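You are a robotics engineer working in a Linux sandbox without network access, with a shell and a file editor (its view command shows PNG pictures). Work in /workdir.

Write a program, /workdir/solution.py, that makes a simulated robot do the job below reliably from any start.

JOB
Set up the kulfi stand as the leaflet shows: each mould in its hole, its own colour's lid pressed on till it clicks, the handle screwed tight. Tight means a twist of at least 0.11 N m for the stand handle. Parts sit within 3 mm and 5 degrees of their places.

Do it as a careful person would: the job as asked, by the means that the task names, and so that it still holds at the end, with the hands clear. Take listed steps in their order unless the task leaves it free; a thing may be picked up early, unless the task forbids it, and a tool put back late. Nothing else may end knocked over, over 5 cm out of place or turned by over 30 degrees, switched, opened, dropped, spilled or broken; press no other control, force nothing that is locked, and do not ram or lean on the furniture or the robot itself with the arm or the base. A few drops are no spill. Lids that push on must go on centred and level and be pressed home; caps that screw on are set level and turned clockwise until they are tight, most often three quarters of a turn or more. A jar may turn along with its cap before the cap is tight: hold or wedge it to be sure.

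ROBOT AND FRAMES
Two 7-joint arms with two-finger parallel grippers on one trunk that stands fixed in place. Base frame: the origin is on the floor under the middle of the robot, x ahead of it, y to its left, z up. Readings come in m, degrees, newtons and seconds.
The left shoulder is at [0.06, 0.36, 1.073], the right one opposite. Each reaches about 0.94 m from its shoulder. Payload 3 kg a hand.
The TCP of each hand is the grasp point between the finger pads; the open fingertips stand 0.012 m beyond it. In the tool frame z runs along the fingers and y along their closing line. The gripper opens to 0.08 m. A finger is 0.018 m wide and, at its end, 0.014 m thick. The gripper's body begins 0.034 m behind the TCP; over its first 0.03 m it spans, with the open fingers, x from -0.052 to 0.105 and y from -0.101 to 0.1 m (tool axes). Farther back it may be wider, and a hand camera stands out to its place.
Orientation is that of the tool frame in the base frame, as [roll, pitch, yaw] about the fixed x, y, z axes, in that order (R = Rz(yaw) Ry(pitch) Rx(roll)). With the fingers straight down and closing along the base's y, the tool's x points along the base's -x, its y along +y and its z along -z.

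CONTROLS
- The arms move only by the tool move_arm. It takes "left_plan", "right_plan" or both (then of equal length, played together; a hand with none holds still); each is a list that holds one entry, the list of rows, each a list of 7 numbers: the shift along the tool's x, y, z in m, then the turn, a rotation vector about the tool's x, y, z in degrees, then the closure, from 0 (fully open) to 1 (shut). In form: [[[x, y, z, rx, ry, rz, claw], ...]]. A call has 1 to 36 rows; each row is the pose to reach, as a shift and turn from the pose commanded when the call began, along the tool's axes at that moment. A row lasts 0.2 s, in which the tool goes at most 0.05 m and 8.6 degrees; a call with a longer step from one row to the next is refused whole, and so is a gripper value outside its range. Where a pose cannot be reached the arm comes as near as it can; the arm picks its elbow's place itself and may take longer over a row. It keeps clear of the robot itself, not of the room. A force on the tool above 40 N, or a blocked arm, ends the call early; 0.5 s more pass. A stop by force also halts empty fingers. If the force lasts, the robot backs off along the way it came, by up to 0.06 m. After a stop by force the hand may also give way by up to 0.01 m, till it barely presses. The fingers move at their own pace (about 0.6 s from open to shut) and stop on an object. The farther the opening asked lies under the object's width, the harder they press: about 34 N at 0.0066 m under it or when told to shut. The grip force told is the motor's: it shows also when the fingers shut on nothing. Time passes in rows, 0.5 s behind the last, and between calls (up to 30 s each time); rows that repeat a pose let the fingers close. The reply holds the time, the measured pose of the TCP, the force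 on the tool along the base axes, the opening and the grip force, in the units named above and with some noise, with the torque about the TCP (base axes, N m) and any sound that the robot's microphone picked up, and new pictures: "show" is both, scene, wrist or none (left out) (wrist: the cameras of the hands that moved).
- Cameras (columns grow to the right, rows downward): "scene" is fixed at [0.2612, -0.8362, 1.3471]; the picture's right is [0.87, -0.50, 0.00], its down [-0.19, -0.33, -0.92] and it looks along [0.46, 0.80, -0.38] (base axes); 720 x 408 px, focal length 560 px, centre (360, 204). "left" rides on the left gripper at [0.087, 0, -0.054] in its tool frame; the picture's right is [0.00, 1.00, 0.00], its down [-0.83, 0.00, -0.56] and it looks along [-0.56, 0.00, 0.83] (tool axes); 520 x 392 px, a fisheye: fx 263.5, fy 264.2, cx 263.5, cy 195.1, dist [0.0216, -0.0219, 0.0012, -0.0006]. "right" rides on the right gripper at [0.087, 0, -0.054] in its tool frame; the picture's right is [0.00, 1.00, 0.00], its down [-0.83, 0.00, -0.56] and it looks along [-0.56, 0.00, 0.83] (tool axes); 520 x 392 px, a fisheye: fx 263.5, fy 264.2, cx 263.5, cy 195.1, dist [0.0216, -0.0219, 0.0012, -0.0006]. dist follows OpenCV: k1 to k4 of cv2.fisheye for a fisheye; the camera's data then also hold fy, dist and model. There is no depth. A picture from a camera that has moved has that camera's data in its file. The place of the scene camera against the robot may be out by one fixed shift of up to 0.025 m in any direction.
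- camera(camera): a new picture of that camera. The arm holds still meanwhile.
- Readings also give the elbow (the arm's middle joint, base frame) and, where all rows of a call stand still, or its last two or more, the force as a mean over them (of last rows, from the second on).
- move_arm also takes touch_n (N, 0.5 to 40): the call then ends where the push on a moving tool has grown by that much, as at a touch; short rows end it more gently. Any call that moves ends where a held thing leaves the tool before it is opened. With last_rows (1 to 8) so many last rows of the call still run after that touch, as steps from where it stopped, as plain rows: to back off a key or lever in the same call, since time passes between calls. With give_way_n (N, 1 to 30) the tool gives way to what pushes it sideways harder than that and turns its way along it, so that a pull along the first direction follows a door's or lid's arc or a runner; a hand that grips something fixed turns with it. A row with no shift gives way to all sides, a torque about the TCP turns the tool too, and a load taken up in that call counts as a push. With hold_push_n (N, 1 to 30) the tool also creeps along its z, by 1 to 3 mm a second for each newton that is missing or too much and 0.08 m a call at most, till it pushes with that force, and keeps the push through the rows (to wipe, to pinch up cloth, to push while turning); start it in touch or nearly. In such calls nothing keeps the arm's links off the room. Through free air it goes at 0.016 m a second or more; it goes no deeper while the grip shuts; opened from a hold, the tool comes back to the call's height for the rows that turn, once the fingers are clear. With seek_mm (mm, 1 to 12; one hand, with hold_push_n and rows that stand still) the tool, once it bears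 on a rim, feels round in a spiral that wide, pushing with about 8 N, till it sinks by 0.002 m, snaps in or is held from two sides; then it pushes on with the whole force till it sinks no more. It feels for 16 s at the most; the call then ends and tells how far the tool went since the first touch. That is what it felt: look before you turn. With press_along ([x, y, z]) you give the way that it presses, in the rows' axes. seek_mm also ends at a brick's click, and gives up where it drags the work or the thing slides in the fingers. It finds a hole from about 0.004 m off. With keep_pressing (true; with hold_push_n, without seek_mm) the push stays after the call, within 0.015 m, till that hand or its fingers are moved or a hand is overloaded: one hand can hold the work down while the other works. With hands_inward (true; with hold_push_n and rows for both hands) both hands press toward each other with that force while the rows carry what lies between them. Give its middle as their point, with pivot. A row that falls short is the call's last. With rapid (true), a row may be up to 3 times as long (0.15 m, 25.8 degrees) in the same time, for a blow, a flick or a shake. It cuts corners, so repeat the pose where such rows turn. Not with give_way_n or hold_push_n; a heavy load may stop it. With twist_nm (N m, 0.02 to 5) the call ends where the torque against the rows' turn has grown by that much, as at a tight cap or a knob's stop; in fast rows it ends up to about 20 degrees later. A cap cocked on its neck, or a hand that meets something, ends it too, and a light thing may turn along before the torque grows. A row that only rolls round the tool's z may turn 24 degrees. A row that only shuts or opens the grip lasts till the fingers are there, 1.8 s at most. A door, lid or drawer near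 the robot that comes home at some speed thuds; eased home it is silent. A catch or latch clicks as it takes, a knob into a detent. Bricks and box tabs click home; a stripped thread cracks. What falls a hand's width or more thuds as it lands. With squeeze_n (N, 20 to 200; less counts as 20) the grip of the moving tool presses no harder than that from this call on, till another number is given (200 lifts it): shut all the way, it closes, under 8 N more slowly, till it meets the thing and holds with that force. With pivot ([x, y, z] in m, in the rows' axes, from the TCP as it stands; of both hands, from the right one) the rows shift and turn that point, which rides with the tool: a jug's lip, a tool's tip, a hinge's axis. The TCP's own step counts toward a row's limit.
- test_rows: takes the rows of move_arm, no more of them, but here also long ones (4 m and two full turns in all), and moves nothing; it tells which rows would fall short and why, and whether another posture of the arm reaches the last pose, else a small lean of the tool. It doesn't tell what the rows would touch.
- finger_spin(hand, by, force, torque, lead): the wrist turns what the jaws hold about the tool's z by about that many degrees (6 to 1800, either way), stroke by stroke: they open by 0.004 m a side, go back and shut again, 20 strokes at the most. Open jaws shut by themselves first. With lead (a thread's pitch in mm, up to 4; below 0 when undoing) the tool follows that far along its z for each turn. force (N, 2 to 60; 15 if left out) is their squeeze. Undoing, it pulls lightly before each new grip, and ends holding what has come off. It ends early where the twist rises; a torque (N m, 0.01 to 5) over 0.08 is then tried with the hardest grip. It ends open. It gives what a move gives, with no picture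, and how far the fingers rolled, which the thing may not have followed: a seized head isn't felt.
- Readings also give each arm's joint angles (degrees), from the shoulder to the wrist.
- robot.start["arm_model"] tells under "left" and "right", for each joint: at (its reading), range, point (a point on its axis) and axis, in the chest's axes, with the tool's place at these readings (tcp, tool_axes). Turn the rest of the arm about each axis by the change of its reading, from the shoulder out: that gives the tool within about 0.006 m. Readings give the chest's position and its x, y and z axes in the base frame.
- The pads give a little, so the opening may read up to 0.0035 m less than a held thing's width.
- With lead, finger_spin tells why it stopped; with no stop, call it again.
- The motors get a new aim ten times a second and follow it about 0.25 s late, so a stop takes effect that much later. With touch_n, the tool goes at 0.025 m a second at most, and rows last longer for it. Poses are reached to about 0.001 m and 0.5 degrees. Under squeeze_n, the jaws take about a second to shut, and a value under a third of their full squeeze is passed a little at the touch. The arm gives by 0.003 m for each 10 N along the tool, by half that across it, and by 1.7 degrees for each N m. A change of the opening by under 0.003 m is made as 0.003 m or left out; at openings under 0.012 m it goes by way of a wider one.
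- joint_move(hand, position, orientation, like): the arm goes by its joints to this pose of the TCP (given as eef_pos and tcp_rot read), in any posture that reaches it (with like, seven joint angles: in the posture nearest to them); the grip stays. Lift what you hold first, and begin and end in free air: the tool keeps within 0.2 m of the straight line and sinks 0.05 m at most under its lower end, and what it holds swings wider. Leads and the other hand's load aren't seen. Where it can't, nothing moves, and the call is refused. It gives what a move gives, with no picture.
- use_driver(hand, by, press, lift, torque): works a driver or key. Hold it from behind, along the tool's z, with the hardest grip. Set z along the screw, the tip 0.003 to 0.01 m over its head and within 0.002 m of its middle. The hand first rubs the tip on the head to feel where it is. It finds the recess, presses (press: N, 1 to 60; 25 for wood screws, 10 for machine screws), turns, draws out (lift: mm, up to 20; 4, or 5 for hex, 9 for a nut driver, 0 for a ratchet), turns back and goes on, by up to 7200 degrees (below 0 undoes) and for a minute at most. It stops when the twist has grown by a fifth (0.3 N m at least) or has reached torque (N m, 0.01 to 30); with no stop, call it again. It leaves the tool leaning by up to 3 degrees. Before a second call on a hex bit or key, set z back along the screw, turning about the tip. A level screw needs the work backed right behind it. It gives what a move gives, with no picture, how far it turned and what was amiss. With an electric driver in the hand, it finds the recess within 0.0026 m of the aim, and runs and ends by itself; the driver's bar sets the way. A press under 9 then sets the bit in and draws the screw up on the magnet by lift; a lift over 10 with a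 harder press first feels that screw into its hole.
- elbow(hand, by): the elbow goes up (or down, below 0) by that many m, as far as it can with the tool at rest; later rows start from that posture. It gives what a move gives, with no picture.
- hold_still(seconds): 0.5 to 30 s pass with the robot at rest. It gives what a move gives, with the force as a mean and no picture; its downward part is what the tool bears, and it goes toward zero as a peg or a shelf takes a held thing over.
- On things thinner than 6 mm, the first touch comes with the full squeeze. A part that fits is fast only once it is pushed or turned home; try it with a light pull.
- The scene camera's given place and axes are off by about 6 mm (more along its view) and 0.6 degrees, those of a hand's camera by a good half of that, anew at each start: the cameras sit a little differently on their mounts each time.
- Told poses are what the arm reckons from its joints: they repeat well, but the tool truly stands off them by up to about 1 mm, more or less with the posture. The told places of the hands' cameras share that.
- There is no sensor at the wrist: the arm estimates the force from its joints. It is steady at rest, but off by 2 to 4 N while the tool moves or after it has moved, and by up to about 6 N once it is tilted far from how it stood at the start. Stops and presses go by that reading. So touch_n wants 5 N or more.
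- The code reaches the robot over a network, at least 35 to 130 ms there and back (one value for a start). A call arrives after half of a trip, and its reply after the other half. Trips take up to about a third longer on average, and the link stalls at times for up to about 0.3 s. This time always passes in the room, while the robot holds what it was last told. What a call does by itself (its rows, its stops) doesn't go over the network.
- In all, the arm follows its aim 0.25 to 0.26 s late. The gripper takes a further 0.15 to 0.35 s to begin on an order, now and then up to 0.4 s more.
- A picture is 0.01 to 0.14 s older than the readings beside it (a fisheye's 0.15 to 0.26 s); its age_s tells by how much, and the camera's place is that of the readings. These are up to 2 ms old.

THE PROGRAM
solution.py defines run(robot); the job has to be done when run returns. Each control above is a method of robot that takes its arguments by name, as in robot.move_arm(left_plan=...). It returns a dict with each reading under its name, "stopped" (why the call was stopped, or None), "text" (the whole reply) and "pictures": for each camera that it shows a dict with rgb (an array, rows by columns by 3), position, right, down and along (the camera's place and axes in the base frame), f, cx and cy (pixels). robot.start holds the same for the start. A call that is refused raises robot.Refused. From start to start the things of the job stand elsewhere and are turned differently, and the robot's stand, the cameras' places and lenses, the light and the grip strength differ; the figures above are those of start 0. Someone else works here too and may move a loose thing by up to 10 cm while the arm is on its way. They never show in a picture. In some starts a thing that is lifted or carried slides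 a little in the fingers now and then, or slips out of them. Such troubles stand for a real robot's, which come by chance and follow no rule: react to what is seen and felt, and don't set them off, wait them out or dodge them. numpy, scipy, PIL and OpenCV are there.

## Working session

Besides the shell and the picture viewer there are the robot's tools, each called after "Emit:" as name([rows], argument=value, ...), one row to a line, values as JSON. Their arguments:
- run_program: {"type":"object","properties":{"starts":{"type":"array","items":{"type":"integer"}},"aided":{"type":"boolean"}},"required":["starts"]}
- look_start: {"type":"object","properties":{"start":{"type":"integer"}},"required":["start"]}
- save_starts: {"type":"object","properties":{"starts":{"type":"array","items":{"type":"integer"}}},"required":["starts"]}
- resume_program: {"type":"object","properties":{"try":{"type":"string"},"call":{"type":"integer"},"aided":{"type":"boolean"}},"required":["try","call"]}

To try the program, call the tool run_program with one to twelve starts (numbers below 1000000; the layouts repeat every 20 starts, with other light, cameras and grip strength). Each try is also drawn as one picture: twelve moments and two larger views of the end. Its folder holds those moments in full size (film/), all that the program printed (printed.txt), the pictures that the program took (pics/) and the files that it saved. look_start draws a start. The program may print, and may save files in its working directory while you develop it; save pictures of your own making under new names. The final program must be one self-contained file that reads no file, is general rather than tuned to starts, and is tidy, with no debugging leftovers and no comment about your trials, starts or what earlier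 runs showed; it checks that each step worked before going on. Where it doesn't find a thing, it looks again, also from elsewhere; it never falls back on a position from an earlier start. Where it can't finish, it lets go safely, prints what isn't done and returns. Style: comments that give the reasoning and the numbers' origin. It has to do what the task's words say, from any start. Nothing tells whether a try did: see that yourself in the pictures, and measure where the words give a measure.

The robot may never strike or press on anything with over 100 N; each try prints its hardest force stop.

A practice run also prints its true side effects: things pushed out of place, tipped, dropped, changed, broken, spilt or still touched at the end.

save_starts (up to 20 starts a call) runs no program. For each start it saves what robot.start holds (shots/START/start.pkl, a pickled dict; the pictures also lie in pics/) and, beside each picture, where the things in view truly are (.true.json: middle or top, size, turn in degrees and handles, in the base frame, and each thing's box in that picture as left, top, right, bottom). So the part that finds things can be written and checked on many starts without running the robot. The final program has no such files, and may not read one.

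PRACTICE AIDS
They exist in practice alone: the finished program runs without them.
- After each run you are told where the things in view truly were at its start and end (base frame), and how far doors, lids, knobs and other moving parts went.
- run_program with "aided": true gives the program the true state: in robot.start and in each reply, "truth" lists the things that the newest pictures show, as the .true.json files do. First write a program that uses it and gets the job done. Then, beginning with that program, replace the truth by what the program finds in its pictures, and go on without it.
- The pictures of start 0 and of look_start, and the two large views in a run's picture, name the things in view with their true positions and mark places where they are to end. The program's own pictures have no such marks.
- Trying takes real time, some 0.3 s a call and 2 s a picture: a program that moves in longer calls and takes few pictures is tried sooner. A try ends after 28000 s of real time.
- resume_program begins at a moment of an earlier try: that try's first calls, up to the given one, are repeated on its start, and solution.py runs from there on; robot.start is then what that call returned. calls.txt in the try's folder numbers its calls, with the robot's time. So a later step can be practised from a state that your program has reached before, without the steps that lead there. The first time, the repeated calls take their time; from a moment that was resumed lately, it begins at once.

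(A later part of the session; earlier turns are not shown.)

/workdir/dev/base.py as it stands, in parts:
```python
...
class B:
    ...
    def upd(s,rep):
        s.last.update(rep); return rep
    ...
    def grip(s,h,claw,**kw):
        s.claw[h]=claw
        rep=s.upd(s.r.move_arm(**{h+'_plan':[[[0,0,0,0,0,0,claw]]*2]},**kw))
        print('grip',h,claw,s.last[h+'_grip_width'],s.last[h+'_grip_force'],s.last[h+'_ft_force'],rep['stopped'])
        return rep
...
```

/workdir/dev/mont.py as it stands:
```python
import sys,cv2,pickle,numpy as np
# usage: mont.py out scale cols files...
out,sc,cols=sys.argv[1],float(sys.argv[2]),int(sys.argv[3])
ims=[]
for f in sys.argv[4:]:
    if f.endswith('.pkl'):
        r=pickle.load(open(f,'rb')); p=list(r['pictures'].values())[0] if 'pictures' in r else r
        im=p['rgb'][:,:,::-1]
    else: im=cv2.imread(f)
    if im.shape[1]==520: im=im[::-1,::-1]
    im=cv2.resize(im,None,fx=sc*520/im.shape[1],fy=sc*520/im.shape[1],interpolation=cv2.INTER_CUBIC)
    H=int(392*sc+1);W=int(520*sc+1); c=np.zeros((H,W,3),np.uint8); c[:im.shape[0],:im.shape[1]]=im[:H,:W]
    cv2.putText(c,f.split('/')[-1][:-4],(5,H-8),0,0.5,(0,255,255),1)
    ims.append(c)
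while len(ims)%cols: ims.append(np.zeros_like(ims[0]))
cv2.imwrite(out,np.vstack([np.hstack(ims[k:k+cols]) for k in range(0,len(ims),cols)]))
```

```bash
cd /workdir; cd runs/005_start13; cat printed.txt | cut -c1-400 | head -60; ls *.pkl; python3 ../../dev/mont.py ../../v/a.png 1.0 3 1_*.pkl 2_*.pkl 3_*.pkl 4_*.pkl 5_*.pkl 6_*.pkl 7_*.pkl 8_*.pkl 9_*.pkl 10_*.pkl 14_*.pkl 19_*.pkl
```

```text
go left [0.55 0.35 1.15] err [ 0.   0.7 -0.3] 0.17 stop None q [5.5, -12.5, -4.1, 120.8, -0.8, 71.7, 1.6] F [-1.7, -1.2, 1.0] w 0.08
go right [ 0.628 -0.478  1.052] err [ 0.2 -0.1 -0.3] 0.2 stop None q [-3.3, 6.7, -8.8, 113.1, 1.4, 60.3, -12.7] F [0.6, 0.5, 0.5] w 0.056
go right [ 0.628 -0.478  0.982] err [-0.1  0.5 -0.6] 0.1 stop None q [-3.5, 11.2, -8.5, 118.0, 2.2, 50.9, -13.1] F [1.7, -0.2, 0.6] w 0.056
go right [ 0.628 -0.478  0.932] err [0.1 0.  0.8] 0.1 stop None q [-3.8, 15.6, -8.1, 119.9, 3.2, 44.6, -13.8] F [0.4, -0.6, 0.1] w 0.056
grip right 1 0.031 35.9 [0.5, -0.6, -0.1] None
go right [ 0.628 -0.478  1.062] err [1.  0.5 0.3] 0.1 stop None q [-3.4, 6.1, -8.5, 112.2, 1.1, 61.8, -12.3] F [1.5, -1.1, -1.4] w 0.0308
TRUE {'name': 'stand handle', 'centre': [0.63, -0.477, 1.032], 'size': [0.032, 0.032, 0.075], 'yaw': -177.0, 'tilt': 0, 'foot_top_z': [0.995, 1.07]}
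go right [ 0.6 -0.3  1.1] err [-0.8  0.1 -0.7] 0.51 stop None q [3.5, -3.9, 18.0, 129.0, -67.8, 66.0, 118.0] F [-2.2, 0.8, -1.2] w 0.031
go right [ 0.636 -0.032  1.062] err [1.1 0.3 0.6] 0.36 stop None q [7.5, 22.7, 26.3, 91.4, -10.4, 68.2, 36.1] F [0.1, -1.2, 0.1] w 0.031
TRUE {'name': 'stand handle', 'centre': [0.637, -0.031, 1.033], 'size': [0.032, 0.032, 0.075], 'yaw': -177.0, 'tilt': 0, 'foot_top_z': [0.995, 1.07]}
go right [ 0.636 -0.032  1.027] err [ 0.3 -0.3 -0.8] 0.58 stop None q [8.1, 24.2, 25.5, 94.5, -11.8, 64.1, 37.1] F [0.0, 0.9, -2.5] w 0.031
TRUE {'name': 'stand handle', 'centre': [0.637, -0.033, 0.996], 'size': [0.032, 0.032, 0.075], 'yaw': -177.0, 'tilt': 1, 'foot_top_z': [0.958, 1.034]}
go right [ 0.636 -0.032  1.002] err [ 0.2 -0.1 11.5] 0.22 stop stopped in row 7 (right hand): the force on the tool changed by as much as was asked; the commanded pose now lies on the row's line, as far along as the tool got q [7.9, 24.7, 25.4, 95.8, -11.8, 61.9, 36.8] F [0.5, -0.6, 0.0] w 0.031
['time: 18.0', 'right_tcp_rot: [-180.0, 0.2, -179.9]', 'right_ft_force: [0.5, -0.6, 0.0]', 'right_ft_torque: [0.16, -0.03, 0.1]', 'right_grip_width: 0.031', 'right_grip_force: 35.6', "right joints allow a turn about the tool's z of: [90.0, -270.0]", "stopped in row 7 (right hand): the force on the tool changed by as much as was asked; the commanded pose now lies on the row's line, as far along as 
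TRUE {'name': 'stand handle', 'centre': [0.637, -0.032, 0.983], 'size': [0.032, 0.032, 0.075], 'yaw': -177.0, 'tilt': 0, 'foot_top_z': [0.946, 1.021]}
TRUE {'name': 'kulfi stand', 'centre': [0.637, -0.032, 0.907], 'size': [0.178, 0.178, 0.094], 'yaw': -89.0, 'tilt': 0, 'foot_top_z': [0.86, 0.954]}
['time: 35.5', 'right_tcp_rot: [-179.8, 0.2, 159.7]', 'right_ft_force: [-0.8, -2.1, -0.3]', 'right_mean force: [-0.53, -1.88, -0.31]', 'right_ft_torque: [0.37, 0.02, 0.12]', 'right_grip_width: 0.0483', 'right_grip_force: 0.1', 'fingers rolled: 200.0', 'strokes: 2']
[0.6352, -0.033, 1.013]
TRUE {'name': 'stand handle', 'centre': [0.633, -0.032, 0.983], 'size': [0.032, 0.032, 0.075], 'yaw': -17.0, 'tilt': 0, 'foot_top_z': [0.945, 1.02]}
TRUE {'name': 'kulfi stand', 'centre': [0.633, -0.032, 0.907], 'size': [0.178, 0.178, 0.094], 'yaw': -96.0, 'tilt': 0, 'foot_top_z': [0.86, 0.954]}
['time: 53.4', 'right_tcp_rot: [-179.9, 0.2, 139.9]', 'right_ft_force: [0.1, -1.3, 0.2]', 'right_mean force: [0.14, -1.31, 0.17]', 'right_ft_torque: [0.28, 0.07, -0.06]', 'right_grip_width: 0.0483', 'right_grip_force: 0.1', 'fingers rolled: 200.0', 'strokes: 2']
[0.6341, -0.0343, 1.0127]
TRUE {'name': 'stand handle', 'centre': [0.635, -0.034, 0.982], 'size': [0.032, 0.032, 0.075], 'yaw': 143.0, 'tilt': 0, 'foot_top_z': [0.945, 1.02]}
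TRUE {'name': 'kulfi stand', 'centre': [0.635, -0.034, 0.907], 'size': [0.178, 0.178, 0.094], 'yaw': -103.0, 'tilt': 0, 'foot_top_z': [0.86, 0.954]}
['time: 71.1', 'right_tcp_rot: [-179.9, 0.0, 120.0]', 'right_ft_force: [0.5, -0.1, -0.6]', 'right_mean force: [0.43, -0.21, -0.61]', 'right_ft_torque: [0.16, -0.03, -0.08]', 'right_grip_width: 0.0483', 'right_grip_force: 0.1', 'fingers rolled: 200.0', 'strokes: 2']
[0.6336, -0.0333, 1.0119]
TRUE {'name': 'stand handle', 'centre': [0.633, -0.033, 0.981], 'size': [0.032, 0.032, 0.075], 'yaw': -57.0, 'tilt': 0, 'foot_top_z': [0.944, 1.019]}
TRUE {'name': 'kulfi stand', 'centre': [0.633, -0.033, 0.907], 'size': [0.178, 0.178, 0.094], 'yaw': -107.0, 'tilt': 0, 'foot_top_z': [0.86, 0.954]}
['time: 98.9', 'right_tcp_rot: [-179.9, -0.5, -80.1]', 'right_ft_force: [0.5, 0.7, -0.1]', 'right_mean force: [0.5, 0.71, -0.1]', 'right_ft_torque: [0.02, 0.02, -0.13]', 'right_grip_width: 0.0483', 'right_grip_force: 0.1', 'fingers rolled: 200.0', 'strokes: 3']
[0.6328, -0.033, 1.0114]
TRUE {'name': 'stand handle', 'centre': [0.633, -0.033, 0.981], 'size': [0.032, 0.032, 0.075], 'yaw': 103.0, 'tilt': 0, 'foot_top_z': [0.943, 1.018]}
TRUE {'name': 'kulfi stand', 'centre': [0.633, -0.033, 0.907], 'size': [0.178, 0.178, 0.094], 'yaw': -111.0, 'tilt': 0, 'foot_top_z': [0.86, 0.954]}
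['time: 118.0', 'right_tcp_rot: [-180.0, -0.6, -100.0]', 'right_ft_force: [-0.4, 0.9, 0.7]', 'right_mean force: [-0.47, 0.89, 0.65]', 'right_ft_torque: [0.07, -0.03, -0.16]', 'right_grip_width: 0.0483', 'right_grip_force: 0.0', 'fingers rolled: 200.0', 'strokes: 3']
[0.6329, -0.033, 1.0102]
TRUE {'name': 'stand handle', 'centre': [0.633, -0.033, 0.98], 'size': [0.032, 0.032, 0.075], 'yaw': -97.0, 'tilt': 0, 'foot_top_z': [0.943, 1.018]}
TRUE {'name': 'kulfi stand', 'centre': [0.633, -0.033, 0.907], 'size': [0.178, 0.178, 0.094], 'yaw': -113.0, 'tilt': 0, 'foot_top_z': [0.86, 0.954]}
['time: 136.8', 'right_tcp_rot: [179.8, -0.5, -120.1]', 'right_ft_force: [1.0, -1.2, -0.3]', 'right_mean force: [0.98, -1.08, -0.3]', 'right_ft_torque: [0.28, 0.14, -0.14]', 'right_grip_width: 0.0483', 'right_grip_force: 0.1', 'fingers rolled: 200.0', 'strokes: 3']
[0.6328, -0.0322, 1.0098]
TRUE {'name': 'stand handle', 'centre': [0.632, -0.032, 0.98], 'size': [0.032, 0.032, 0.075], 'yaw': 65.0, 'tilt': 0, 'foot_top_z': [0.942, 1.017]}
TRUE {'name': 'kulfi stand', 'centre': [0.632, -0.032, 0.907], 'size': [0.178, 0.178, 0.094], 'yaw': 150.0, 'tilt': 0, 'foot_top_z': [0.86, 0.954]}
['time: 156.8', 'right_tcp_rot: [-179.9, -0.7, -140.3]', 'right_ft_force: [-0.8, 0.2, 0.2]', 'right_mean force: [-0.92, 0.19, 0.36]', 'right_ft_torque: [0.09, -0.11, -0.11]', 'right_grip_width: 0.0483', 'right_grip_force: 0.1', 'fingers rolled: 200.0', 'strokes: 3']
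[0.6323, -0.0333, 1.0097]
TRUE {'name': 'stand handle', 'centre': [0.633, -0.033, 0.98], 'size': [0.032, 0.032, 0.075], 'yaw': -135.0, 'tilt': 0, 'foot_top_z': [0.942, 1.017]}
TRUE {'name': 'kulfi stand', 'centre': [0.633, -0.033, 0.907], 'size': [0.178, 0.178, 0.094], 'yaw': -49.0, 'tilt': 0, 'foot_top_z': [0.86, 0.954]}
['time: 176.3', 'right_tcp_rot: [179.8, -0.4, -160.1]', 'right_ft_force: [1.5, -0.3, -0.1]', 'right_mean force: [1.47, -0.23, -0.03]', 'right_ft_torque: [0.24, 0.08, -0.09]', 'right_grip_width: 0.0483', 'right_grip_force: 0.0', 'fingers rolled: 200.0', 'strokes: 3']
[0.6312, -0.0335, 1.0097]
TRUE {'name': 'stand handle', 'centre': [0.631, -0.034, 0.98], 'size': [0.032, 0.032, 0.075], 'yaw': 26.0, 'tilt': 0, 'foot_top_z': [0.942, 1.017]}
TRUE {'name': 'kulfi stand', 'centre': [0.631, -0.034, 0.907], 'size': [0.178, 0.178, 0.094], 'yaw': 112.0, 'tilt': 0, 'foot_top_z': [0.86, 0.954]}
go right [ 0.6312 -0.0335  1.0697] err [ 0.3  0.6 -0.2] 0.36 stop None q [19.5, 20.4, 12.1, 91.5, -4.3, 69.3, 12.5] F [0.6, 0.6, 0.5] w 0.0642
TRUE {'name': 'stand handle', 'centre': [0.631, -0.034, 0.98], 'size': [0.032, 0.032, 0.075], 'yaw': 26.0, 'tilt': 0, 'foot_top_z': [0.942, 1.017]}
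TRUE {'name': 'kulfi stand', 'centre': [0.631, -0.034, 0.907], 'size': [0.178, 0.178, 0.094], 'yaw': 112.0, 'tilt': 0, 'foot_top_z': [0.86, 0.954]}
10_scene.pkl
11_right.pkl
12_right.pkl
13_right.pkl
14_right.pkl
15_right.pkl
16_right.pkl
17_right.pkl
18_right.pkl
19_right.pkl
1_right.pkl
20_scene.pkl
2_right.pkl
3_right.pkl
4_right.pkl
5_scene.pkl
6_left.pkl
7_right.pkl
8_right.pkl
9_right.pkl
```

View /workdir/v/a.png

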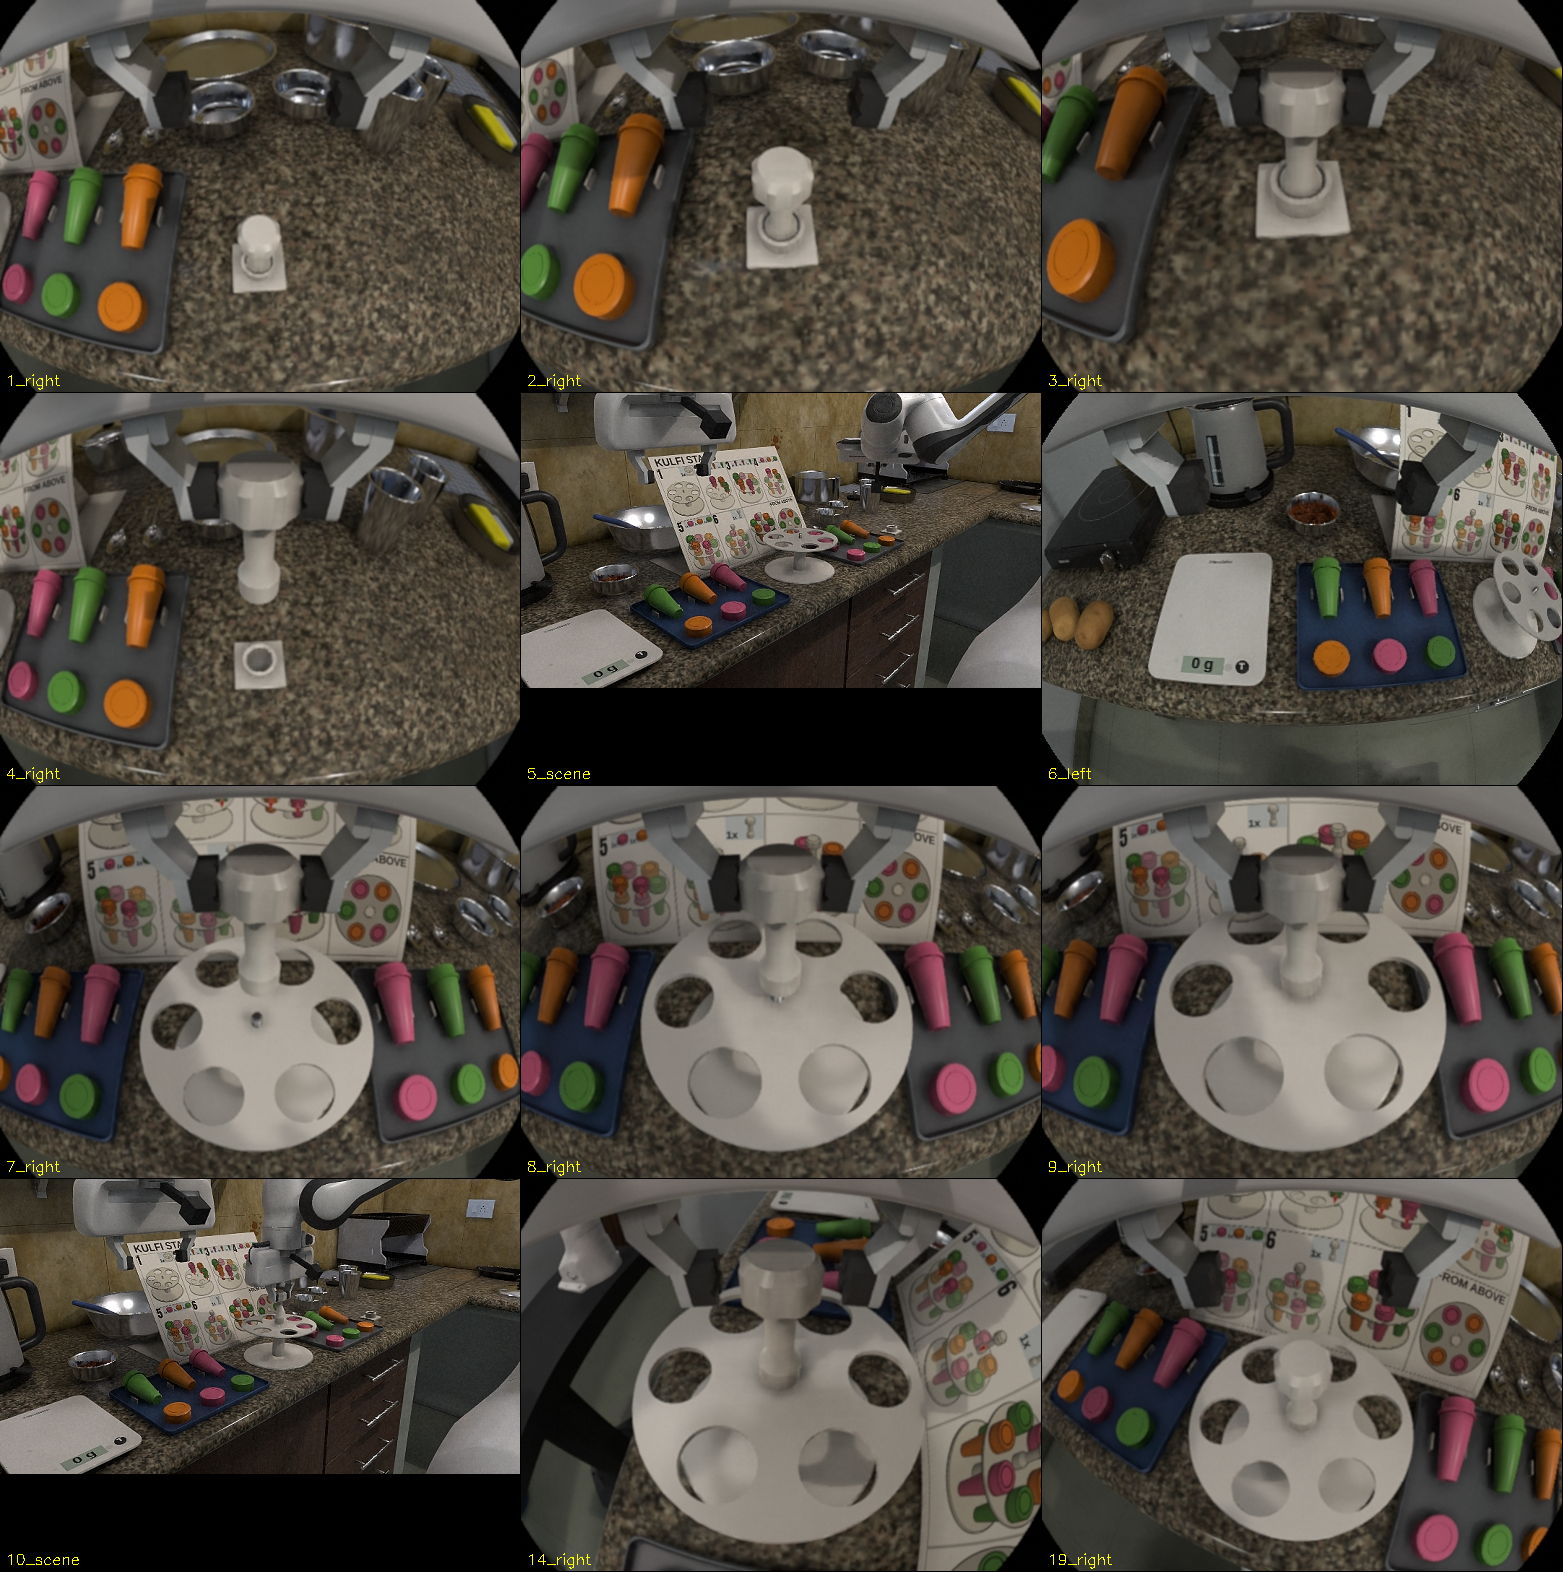

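```bash
cd /workdir && cat runs/005_start13/calls.txt | sed -n 15,24p; cat > dev/e4.py <<'EOF'
def T(b):
    d={t['name']:t for t in b.last['truth']}
    h,s=d.get('stand handle'),d.get('kulfi stand')
    return (h['centre'],h['yaw'],h['tilt'],h['foot_top_z'][0],'stand',s['centre'][:2],s['yaw'],'rel',(h['yaw']-s['yaw'])%360) if h and s else None
def extra(r): return [l for l in r['text'].split('\n') if not l.startswith(('left_','chest','right_e','right_j','right_t','right_g','time','right j'))]
def run(robot):
    b=B(robot)
    print(robot.start.keys())
    def roll(deg,step,claw,still=0,**kw):
        n=int(np.ceil(abs(deg)/step))
        rows=[[0,0,0,0,0,deg*k/n,claw] for k in range(1,n+1)]
        rows+=[rows[-1]]*still
        r=b.upd(robot.move_arm(right_plan=[rows],**kw))
        print('roll',deg,b.last['time'],b.last['right_eef_pos'],b.last['right_tcp_rot'],b.last['right_grip_width'],extra(r))
        return r
    def tr():
        b.upd(robot.camera(camera='right')); print('   ',T(b))
    tr()
    roll(60,15,1,hold_push_n=12,twist_nm=0.15); tr()
    for k in range(4):
        b.grip('right',0.4); roll(-240,24,0.4); b.grip('right',1)
        r=roll(240 if k<3 else 200,15,1,hold_push_n=12,twist_nm=0.15); tr()
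    b.grip('right',0.4); roll(-200,24,0.4); b.grip('right',1)
    for k in range(24):
        r=roll(10,4,1,still=2,hold_push_n=22); tr()
EOF
cat dev/base.py dev/e4.py > solution.py
```

```text
15 15.2 s camera
16 16.1 s move_arm
17 16.1 s camera
18 18.0 s move_arm
19 18.1 s camera
20 18.1 s camera
21 35.5 s finger_spin
22 35.5 s camera
23 53.4 s finger_spin
24 53.5 s camera
```

Emit:
resume_program(try="005_start13", call=18, aided=true)

```text
start 13: the program ran to its end; ended at 101 s after 74 calls; force stops 0; side effects: kulfi handle is still touched; picture: runs/006_start13/film.png
truly, at the start (base frame, m): kulfi stand middle [0.636, -0.032, 0.907], turned -89.0 degrees; green kulfi mould middle [0.683, 0.31, 0.882], turned -88.0 degrees; orange kulfi mould middle [0.683, 0.23, 0.882], turned -88.0 degrees; pink kulfi mould middle [0.683, 0.15, 0.882], turned -88.0 degrees; green kulfi mould middle [0.682, -0.27, 0.882], turned -88.0 degrees; orange kulfi mould middle [0.682, -0.35, 0.882], turned -88.0 degrees; pink kulfi mould middle [0.682, -0.19, 0.882], turned -88.0 degrees; green mould lid middle [0.578, 0.15, 0.873], turned 180.0 degrees; orange mould lid middle [0.578, 0.31, 0.873], turned 180.0 degrees; pink mould lid middle [0.578, 0.23, 0.873], turned 180.0 degrees; green mould lid middle [0.578, -0.27, 0.873], turned 180.0 degrees; orange mould lid middle [0.578, -0.35, 0.873], turned 180.0 degrees; pink mould lid middle [0.578, -0.19, 0.873], turned 180.0 degrees; stand handle middle [0.628, -0.478, 0.902], turned -177.0 degrees; grey tray middle [0.64, -0.27, 0.866], turned -90.0 degrees; blue tray middle [0.64, 0.23, 0.866], turned -90.0 degrees
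truly, at the end (base frame, m): kulfi stand middle [0.636, -0.032, 0.907], turned -97.0 degrees; green kulfi mould middle [0.683, 0.31, 0.882], turned -88.0 degrees; orange kulfi mould middle [0.683, 0.23, 0.882], turned -88.0 degrees; pink kulfi mould middle [0.683, 0.15, 0.882], turned -88.0 degrees; green kulfi mould middle [0.682, -0.27, 0.882], turned -88.0 degrees; orange kulfi mould middle [0.682, -0.35, 0.882], turned -88.0 degrees; pink kulfi mould middle [0.682, -0.19, 0.882], turned -88.0 degrees; green mould lid middle [0.578, 0.15, 0.873], turned 180.0 degrees; orange mould lid middle [0.578, 0.31, 0.873], turned 180.0 degrees; pink mould lid middle [0.578, 0.23, 0.873], turned 180.0 degrees; green mould lid middle [0.578, -0.27, 0.873], turned 180.0 degrees; orange mould lid middle [0.578, -0.35, 0.873], turned 180.0 degrees; pink mould lid middle [0.578, -0.19, 0.873], turned 180.0 degrees; stand handle middle [0.636, -0.033, 0.981], turned 176.0 degrees; kulfi stand leaflet middle [0.855, -0.02, 0.993], turned -90.0 degrees; grey tray middle [0.64, -0.27, 0.866], turned -90.0 degrees
truly, parts that move: kitchen scale tare button slides from 0 (shut) to 2 (open) mm: -0 at the start, -0 to -0 on the way, -0 at the end
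 -0.0302, 0.9846] [-179.7, -0.1, -64.2] 0.0167 ['right_ft_force: [1.3, 2.8, 22.2]', 'right_mean force: [1.04, 3.15, 21.97]', 'right_ft_torque: [0.12, -0.06, -0.02]']
    ([0.637, -0.032, 0.981], -104.0, 0, 0.944, 'stand', [0.637, -0.032], -97.0, 'rel', 353.0)
roll 10 89.8 [0.6364, -0.0302, 0.9846] [-179.7, -0.1, -74.1] 0.0167 ['right_ft_force: [0.8, 1.4, 21.9]', 'right_mean force: [0.99, 1.73, 20.9]', 'right_ft_torque: [0.2, -0.03, -0.14]']
    ([0.637, -0.032, 0.981], -114.0, 0, 0.944, 'stand', [0.637, -0.032], -97.0, 'rel', 343.0)
roll 10 91.4 [0.6367, -0.0303, 0.9843] [-179.6, 0.2, -84.4] 0.0167 ['right_ft_force: [0.1, 2.4, 22.2]', 'right_mean force: [1.37, 3.84, 21.91]', 'right_ft_torque: [0.1, -0.21, -0.17]']
    ([0.637, -0.032, 0.981], -124.0, 0, 0.944, 'stand', [0.637, -0.032], -97.0, 'rel', 333.0)
roll 10 93.0 [0.6369, -0.0304, 0.9842] [-179.6, 0.2, -94.2] 0.0167 ['right_ft_force: [5.3, 6.2, 23.2]', 'right_mean force: [5.55, 6.26, 22.55]', 'right_ft_torque: [-0.07, 0.23, 0.0]']
    ([0.637, -0.032, 0.981], -134.0, 0, 0.944, 'stand', [0.637, -0.032], -97.0, 'rel', 323.0)
roll 10 94.6 [0.6371, -0.0306, 0.9842] [-179.6, 0.2, -104.1] 0.0167 ['right_ft_force: [3.3, 4.2, 21.4]', 'right_mean force: [3.49, 4.34, 21.54]', 'right_ft_torque: [0.17, -0.09, -0.04]']
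    ([0.637, -0.032, 0.981], -144.0, 0, 0.943, 'stand', [0.637, -0.032], -97.0, 'rel', 313.0)
roll 10 96.2 [0.6373, -0.0308, 0.9844] [-179.7, 0.2, -114.5] 0.0167 ['right_ft_force: [4.9, 4.6, 20.3]', 'right_mean force: [5.04, 4.72, 21.18]', 'right_ft_torque: [0.0, -0.05, -0.16]']
    ([0.637, -0.032, 0.981], -154.0, 0, 0.943, 'stand', [0.637, -0.032], -97.0, 'rel', 303.0)
roll 10 97.8 [0.6375, -0.031, 0.9843] [-179.8, 0.3, -124.2] 0.0167 ['right_ft_force: [2.6, 2.8, 22.0]', 'right_mean force: [2.63, 2.78, 21.93]', 'right_ft_torque: [-0.2, -0.05, -0.16]']
    ([0.636, -0.032, 0.981], -164.0, 0, 0.943, 'stand', [0.636, -0.032], -97.0, 'rel', 293.0)
roll 10 99.3 [0.6376, -0.0313, 0.9843] [-179.8, 0.4, -134.2] 0.0167 ['right_ft_force: [1.4, 3.0, 22.0]', 'right_mean force: [1.46, 2.99, 22.3]', 'right_ft_torque: [0.04, -0.39, -0.05]']
    ([0.636, -0.033, 0.981], -174.0, 0, 0.943, 'stand', [0.636, -0.032], -97.0, 'rel', 283.0)
roll 10 100.9 [0.6378, -0.0315, 0.9841] [-179.8, 0.4, -144.4] 0.0167 ['right_ft_force: [4.5, -1.3, 22.7]', 'right_mean force: [4.49, -1.26, 21.67]', 'right_ft_torque: [0.11, -0.04, -0.08]']
    ([0.636, -0.033, 0.981], 176.0, 0, 0.943, 'stand', [0.636, -0.032], -97.0, 'rel', 273.0)
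```

```bash
cd /workdir; cut -c1-330 runs/006_start13/printed.txt | head -48
```

```text
dict_keys(['stopped', 'text', 'time', 'left_eef_pos', 'left_tcp_rot', 'left_ft_force', 'left_ft_torque', 'left_grip_width', 'left_grip_force', 'left_joint angles', 'left_elbow', 'right_eef_pos', 'right_tcp_rot', 'right_ft_force', 'right_ft_torque', 'right_grip_width', 'right_grip_force', 'right_joint angles', 'right_elbow', "rig
    ([0.637, -0.032, 0.983], -177.0, 0, 0.946, 'stand', [0.637, -0.032], -89.0, 'rel', 272.0)
roll 60 19.4 [0.6367, -0.0314, 1.013] [179.9, 0.2, 120.1] 0.031 ['right_ft_force: [0.2, -0.9, 10.4]', 'right_ft_torque: [0.27, -0.08, 0.05]']
    ([0.637, -0.032, 0.983], 123.0, 0, 0.946, 'stand', [0.637, -0.032], -89.0, 'rel', 212.0)
grip right 0.4 0.0479 0.0 [0.8, -1.6, -0.7] None
roll -240 23.8 [0.6363, -0.032, 1.0065] [-179.9, 0.0, 0.6] 0.0479 ['right_ft_force: [-1.3, -0.2, 0.5]', 'right_ft_torque: [0.01, -0.27, -0.11]']
grip right 1 0.0312 35.8 [0.8, -1.3, 0.4] None
roll 240 30.0 [0.6375, -0.0333, 1.0046] [179.9, 0.2, 120.3] 0.0312 ['right_ft_force: [-2.3, -4.6, 11.8]', 'right_ft_torque: [-0.08, -0.01, -0.02]']
    ([0.637, -0.032, 0.982], -117.0, 0, 0.945, 'stand', [0.637, -0.032], -89.0, 'rel', 332.0)
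grip right 0.4 0.0481 0.1 [0.0, -0.6, 0.7] None
roll -240 34.4 [0.6369, -0.0329, 0.9975] [-179.9, 0.0, 0.6] 0.0481 ['right_ft_force: [-0.7, -1.8, 0.0]', 'right_ft_torque: [0.4, 0.04, -0.01]']
grip right 1 0.0158 35.7 [-1.0, -3.2, 0.1] None
roll 240 38.0 [0.6364, -0.0326, 0.9921] [-180.0, 0.0, -16.9] 0.0156 ['right_ft_force: [0.1, -1.6, -0.5]', 'right_ft_torque: [0.18, -0.04, -0.11]', 'stopped in row 3 (right hand): the torque grew by the amount asked; the commanded pose is now the measured one']
    ([0.637, -0.033, 0.982], -132.0, 0, 0.945, 'stand', [0.637, -0.033], -97.0, 'rel', 325.0)
grip right 0.4 0.0477 0.0 [0.3, -2.3, -1.1] None
roll -240 43.0 [0.6367, -0.0336, 0.9914] [-179.9, -0.2, 95.3] 0.0477 ['right_ft_force: [-0.5, -0.8, 0.1]', 'right_ft_torque: [0.23, -0.08, -0.07]', 'right hand out of reach, approached as far as the arm can: row 5 (row 5: joint 7 at its end (1 is at the shoulder); short by 0.0 m and 8.0 degrees)']
grip right 1 0.0158 36.0 [-0.6, -0.8, -0.1] None
roll 240 50.2 [0.6375, -0.0319, 0.9903] [-180.0, 0.4, -144.7] 0.0158 ['right_ft_force: [2.0, 0.1, 12.6]', 'right_ft_torque: [0.17, -0.14, -0.12]']
    ([0.637, -0.032, 0.981], -12.0, 0, 0.944, 'stand', [0.637, -0.032], -97.0, 'rel', 85.0)
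grip right 0.4 0.0477 0.0 [-0.3, 0.2, 1.1] None
roll -240 54.8 [0.6367, -0.0335, 0.9854] [179.9, -0.2, 95.8] 0.0477 ['right_ft_force: [0.4, -3.1, 5.5]', 'right_ft_torque: [0.14, 0.14, -0.11]']
grip right 1 0.0169 36.5 [-1.0, -0.8, 4.7] None
roll 200 58.6 [0.636, -0.033, 0.9851] [-180.0, 0.0, 51.4] 0.0169 ['right_ft_force: [-0.7, 0.6, 1.2]', 'right_ft_torque: [0.13, -0.08, -0.04]', 'stopped in row 4 (right hand): the torque grew by the amount asked; the commanded pose is now the measured one']
    ([0.637, -0.031, 0.982], 53.0, 0, 0.944, 'stand', [0.637, -0.031], -97.0, 'rel', 150.0)
grip right 0.4 0.0481 0.0 [-0.6, 0.4, 0.5] None
roll -200 61.2 [0.6367, -0.0341, 0.9852] [179.9, -0.2, 95.8] 0.0481 ['right_ft_force: [0.5, -1.4, 1.2]', 'right_ft_torque: [0.17, 0.02, -0.07]', 'right hand out of reach, approached as far as the arm can: row 3 (row 3: joint 7 at its end (1 is at the shoulder); short by 0.0 m and 22.0 degrees)']
grip right 1 0.0167 36.4 [0.3, -0.3, 2.4] None
roll 10 64.3 [0.6362, -0.0337, 0.985] [179.8, -0.1, 85.4] 0.0167 ['right_ft_force: [-2.0, -5.2, 22.9]', 'right_mean force: [-1.92, -5.24, 22.34]', 'right_ft_torque: [0.31, 0.04, -0.01]']
    ([0.636, -0.032, 0.982], 46.0, 0, 0.944, 'stand', [0.636, -0.032], -97.0, 'rel', 143.0)
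roll 10 65.9 [0.636, -0.0334, 0.985] [179.8, -0.1, 75.6] 0.0167 ['right_ft_force: [-4.1, -5.8, 23.3]', 'right_mean force: [-3.33, -4.99, 22.47]', 'right_ft_torque: [0.13, -0.06, 0.0]']
    ([0.636, -0.031, 0.982], 36.0, 0, 0.944, 'stand', [0.636, -0.032], -97.0, 'rel', 133.0)
roll 10 67.5 [0.6357, -0.0332, 0.985] [179.8, -0.2, 65.9] 0.0167 ['right_ft_force: [-3.9, -6.3, 23.4]', 'right_mean force: [-3.53, -6.11, 22.98]', 'right_ft_torque: [0.1, 0.22, -0.11]']
    ([0.636, -0.031, 0.982], 27.0, 0, 0.944, 'stand', [0.636, -0.031], -97.0, 'rel', 124.0)
roll 10 69.1 [0.6355, -0.033, 0.9849] [179.7, -0.3, 55.5] 0.0167 ['right_ft_force: [-1.7, -1.5, 21.8]', 'right_mean force: [-2.72, -2.49, 22.35]', 'right_ft_torque: [0.1, 0.21, -0.13]']
    ([0.636, -0.031, 0.982], 16.0, 0, 0.944, 'stand', [0.636, -0.031], -97.0, 'rel', 113.0)
roll 10 70.7 [0.6352, -0.0328, 0.9851] [179.8, -0.3, 45.5] 0.0167 ['right_ft_force: [-2.1, -2.9, 22.3]', 'right_mean force: [-3.55, -3.77, 22.45]', 'right_ft_torque: [0.01, 0.05, 0.02]']
    ([0.636, -0.031, 0.982], 6.0, 0, 0.944, 'stand', [0.637, -0.031], -97.0, 'rel', 103.0)
roll 10 72.2 [0.635, -0.0326, 0.985] [179.9, -0.3, 35.8] 0.0167 ['right_ft_force: [-3.0, -0.7, 21.2]', 'right_mean force: [-2.57, -1.07, 21.1]', 'right_ft_torque: [0.08, 0.17, -0.12]']
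    ([0.637, -0.031, 0.982], -3.0, 0, 0.944, 'stand', [0.637, -0.031], -97.0, 'rel', 94.0)
roll 10 73.8 [0.6349, -0.0323, 0.985] [179.9, -0.4, 25.8] 0.0167 ['right_ft_force: [-2.9, 0.3, 21.5]', 'right_mean force: [-3.06, 0.36, 22.4]', 'right_ft_torque: [0.0, 0.19, -0.08]']
    ([0.637, -0.031, 0.981], -13.0, 0, 0.944, 'stand', [0.637, -0.031], -97.0, 'rel', 84.0)
roll 10 75.4 [0.6351, -0.0318, 0.9848] [-180.0, -0.4, 15.7] 0.0167 ['right_ft_force: [-3.2, -0.6, 20.7]', 'right_mean force: [-3.41, -0.95, 20.48]', 'right_ft_torque: [0.05, 0.11, -0.06]']
    ([0.637, -0.031, 0.981], -24.0, 0, 0.944, 'stand', [0.637, -0.031], -97.0, 'rel', 73.0)
roll 10 77.0 [0.6351, -0.0315, 0.9847] [-179.9, -0.4, 5.7] 0.0167 ['right_ft_force: [-3.0, -0.2, 21.9]', 'right_mean force: [-3.13, -0.49, 22.18]', 'right_ft_torque: [-0.04, 0.07, -0.09]']
    ([0.637, -0.031, 0.981], -34.0, 0, 0.944, 'stand', [0.637, -0.031], -97.0, 'rel', 63.0)
roll 10 78.6 [0.6349, -0.0312, 0.9848] [-179.9, -0.3, -4.3] 0.0167 ['right_ft_force: [-4.3, -1.6, 22.7]', 'right_mean force: [-4.29, -1.53, 23.32]', 'right_ft_torque: [0.15, 0.07, -0.13]']
    ([0.637, -0.031, 0.981], -44.0, 0, 0.944, 'stand', [0.637, -0.031], -97.0, 'rel', 53.0)
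roll 10 80.2 [0.635, -0.031, 0.9847] [-179.9, -0.3, -14.1] 0.0167 ['right_ft_force: [-2.4, 2.2, 23.0]', 'right_mean force: [-1.47, 1.82, 22.01]', 'right_ft_torque: [0.07, 0.0, -0.02]']
```

```bash
cd /workdir && cat runs/005_start13/calls.txt | sed -n 27,32p; cat > dev/e4.py <<'EOF'
def T(b):
    d={t['name']:t for t in b.last['truth']}
    h,s=d.get('stand handle'),d.get('kulfi stand')
    return (h['centre'],h['yaw'],h['tilt'],h['foot_top_z'][0],'stand',s['centre'][:2],s['yaw'],'rel',(h['yaw']-s['yaw'])%360) if h and s else None
def extra(r): return [l.replace('right_','') for l in r['text'].split('\n') if not l.startswith(('left_','chest','right_e','right_j','right_t','right_g','time','right j','right_mean'))]
def run(robot):
    b=B(robot); b.claw['right']=0.4
    def roll(deg,step,claw,still=0,**kw):
        n=max(1,int(np.ceil(abs(deg)/step)))
        rows=[[0,0,0,0,0,deg*k/n,claw] for k in range(1,n+1)]
        rows+=[rows[-1]]*still
        r=b.upd(robot.move_arm(right_plan=[rows],**kw))
        print('roll',deg,b.last['time'],b.last['right_eef_pos'],b.last['right_tcp_rot'][2],b.last['right_grip_width'],extra(r),T(b))
        return r
    roll(-60,20,0.4)
    b.grip('right',1)
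    for k in range(5): roll(0,4,1)
    roll(60,6,1,hold_push_n=15)
    for k in range(4): roll(0,4,1)
    for k in range(26):
        r=roll(8,4,1,hold_push_n=15)
        if k%6==5:
            for j in range(3): roll(0,4,1)
EOF
cat dev/base.py dev/e4.py > solution.py
```

```text
27 98.9 s finger_spin
28 99.0 s camera
29 118.0 s finger_spin
30 118.1 s camera
31 136.8 s finger_spin
32 136.8 s camera
```

Emit:
resume_program(try="005_start13", call=30, aided=true)

```text
start 13: the program ran to its end; ended at 164 s after 50 calls; force stops 0; side effects: kulfi handle is still touched; picture: runs/007_start13/film.png
truly, at the start (base frame, m): kulfi stand middle [0.636, -0.032, 0.907], turned -89.0 degrees; green kulfi mould middle [0.683, 0.31, 0.882], turned -88.0 degrees; orange kulfi mould middle [0.683, 0.23, 0.882], turned -88.0 degrees; pink kulfi mould middle [0.683, 0.15, 0.882], turned -88.0 degrees; green kulfi mould middle [0.682, -0.27, 0.882], turned -88.0 degrees; orange kulfi mould middle [0.682, -0.35, 0.882], turned -88.0 degrees; pink kulfi mould middle [0.682, -0.19, 0.882], turned -88.0 degrees; green mould lid middle [0.578, 0.15, 0.873], turned 180.0 degrees; orange mould lid middle [0.578, 0.31, 0.873], turned 180.0 degrees; pink mould lid middle [0.578, 0.23, 0.873], turned 180.0 degrees; green mould lid middle [0.578, -0.27, 0.873], turned 180.0 degrees; orange mould lid middle [0.578, -0.35, 0.873], turned 180.0 degrees; pink mould lid middle [0.578, -0.19, 0.873], turned 180.0 degrees; stand handle middle [0.628, -0.478, 0.902], turned -177.0 degrees; grey tray middle [0.64, -0.27, 0.866], turned -90.0 degrees; blue tray middle [0.64, 0.23, 0.866], turned -90.0 degrees
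truly, at the end (base frame, m): kulfi stand middle [0.634, -0.034, 0.907], turned 102.0 degrees; green kulfi mould middle [0.683, 0.31, 0.882], turned -88.0 degrees; orange kulfi mould middle [0.683, 0.23, 0.882], turned -88.0 degrees; pink kulfi mould middle [0.683, 0.15, 0.882], turned -88.0 degrees; green kulfi mould middle [0.682, -0.27, 0.882], turned -88.0 degrees; orange kulfi mould middle [0.682, -0.35, 0.882], turned -88.0 degrees; pink kulfi mould middle [0.682, -0.19, 0.882], turned -88.0 degrees; green mould lid middle [0.578, 0.15, 0.873], turned 180.0 degrees; orange mould lid middle [0.578, 0.31, 0.873], turned 180.0 degrees; pink mould lid middle [0.578, 0.23, 0.873], turned 180.0 degrees; green mould lid middle [0.578, -0.27, 0.873], turned 180.0 degrees; orange mould lid middle [0.578, -0.35, 0.873], turned 180.0 degrees; pink mould lid middle [0.578, -0.19, 0.873], turned 180.0 degrees; stand handle middle [0.634, -0.034, 0.98], turned 14.0 degrees; kulfi stand leaflet middle [0.855, -0.02, 0.993], turned -90.0 degrees; grey tray middle [0.64, -0.27, 0.866], turned -90.0 degrees
truly, parts that move: kitchen scale tare button slides from 0 (shut) to 2 (open) mm: -0 at the start, -0 to -0 on the way, -0 at the end
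6.5]', 'ft_torque: [0.13, 0.21, 0.42]'] ([0.634, -0.031, 0.98], 76.0, 0, 0.942, 'stand', [0.634, -0.031], 164.0, 'rel', 272.0)
roll 8 154.7 [0.6341, -0.0321, 1.0082] 108.9 0.0306 ['ft_force: [2.0, -0.5, 15.5]', 'ft_torque: [0.13, 0.23, 0.31]'] ([0.634, -0.031, 0.98], 68.0, 0, 0.942, 'stand', [0.634, -0.031], 156.0, 'rel', 272.0)
roll 8 155.6 [0.6341, -0.033, 1.008] 100.9 0.0306 ['ft_force: [0.2, -0.9, 14.4]', 'ft_torque: [0.18, 0.34, 0.3]'] ([0.634, -0.032, 0.98], 60.0, 0, 0.942, 'stand', [0.634, -0.032], 149.0, 'rel', 271.0)
roll 8 156.6 [0.6342, -0.0325, 1.008] 92.9 0.0306 ['ft_force: [0.1, -0.5, 16.9]', 'ft_torque: [0.2, 0.21, 0.48]'] ([0.634, -0.031, 0.98], 53.0, 0, 0.942, 'stand', [0.634, -0.031], 141.0, 'rel', 272.0)
roll 8 157.6 [0.6342, -0.0325, 1.008] 84.9 0.0306 ['ft_force: [-1.1, -2.4, 15.8]', 'ft_torque: [0.29, 0.09, 0.41]'] ([0.634, -0.031, 0.98], 45.0, 0, 0.942, 'stand', [0.634, -0.031], 133.0, 'rel', 272.0)
roll 8 158.5 [0.6341, -0.0329, 1.008] 76.7 0.0306 ['ft_force: [-0.9, 0.4, 14.3]', 'ft_torque: [0.3, 0.09, 0.49]'] ([0.634, -0.031, 0.98], 37.0, 0, 0.942, 'stand', [0.634, -0.032], 125.0, 'rel', 272.0)
roll 8 159.5 [0.6338, -0.033, 1.008] 68.9 0.0306 ['ft_force: [-1.1, -3.1, 15.3]', 'ft_torque: [0.54, 0.08, 0.46]'] ([0.634, -0.032, 0.98], 29.0, 0, 0.942, 'stand', [0.634, -0.032], 117.0, 'rel', 272.0)
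roll 0 160.2 [0.6338, -0.033, 1.008] 68.8 0.0306 ['ft_force: [-1.8, -1.8, 15.7]', 'ft_torque: [0.52, 0.12, 0.39]'] ([0.634, -0.032, 0.98], 29.0, 0, 0.942, 'stand', [0.634, -0.032], 117.0, 'rel', 272.0)
roll 0 161.0 [0.6338, -0.033, 1.008] 68.8 0.0306 ['ft_force: [-2.1, -1.4, 15.8]', 'ft_torque: [0.51, 0.09, 0.37]'] ([0.634, -0.032, 0.98], 29.0, 0, 0.942, 'stand', [0.634, -0.032], 117.0, 'rel', 272.0)
roll 0 161.7 [0.6338, -0.033, 1.0079] 68.7 0.0306 ['ft_force: [-2.1, -1.3, 15.8]', 'ft_torque: [0.5, 0.09, 0.31]'] ([0.634, -0.032, 0.98], 29.0, 0, 0.942, 'stand', [0.634, -0.032], 117.0, 'rel', 272.0)
roll 8 162.6 [0.634, -0.0333, 1.008] 60.5 0.0306 ['ft_force: [-1.6, 0.0, 13.0]', 'ft_torque: [0.29, 0.2, 0.29]'] ([0.634, -0.032, 0.98], 21.0, 0, 0.942, 'stand', [0.634, -0.032], 109.0, 'rel', 272.0)
roll 8 163.6 [0.6334, -0.0345, 1.0082] 53.6 0.0306 ['ft_force: [1.9, -4.8, 16.5]', 'ft_torque: [0.45, 0.22, -0.14]', 'right hand out of reach, approached as far as the arm can: row 2 (row 2: joint 7 at its end (1 is at the shoulder); short by 0.0 m and 2.0 degrees)'] ([0.634, -0.034, 0.98], 14.0, 0, 0.942, 'stand', [0.634, -0.034], 102.0, 'rel', 272.0)
```

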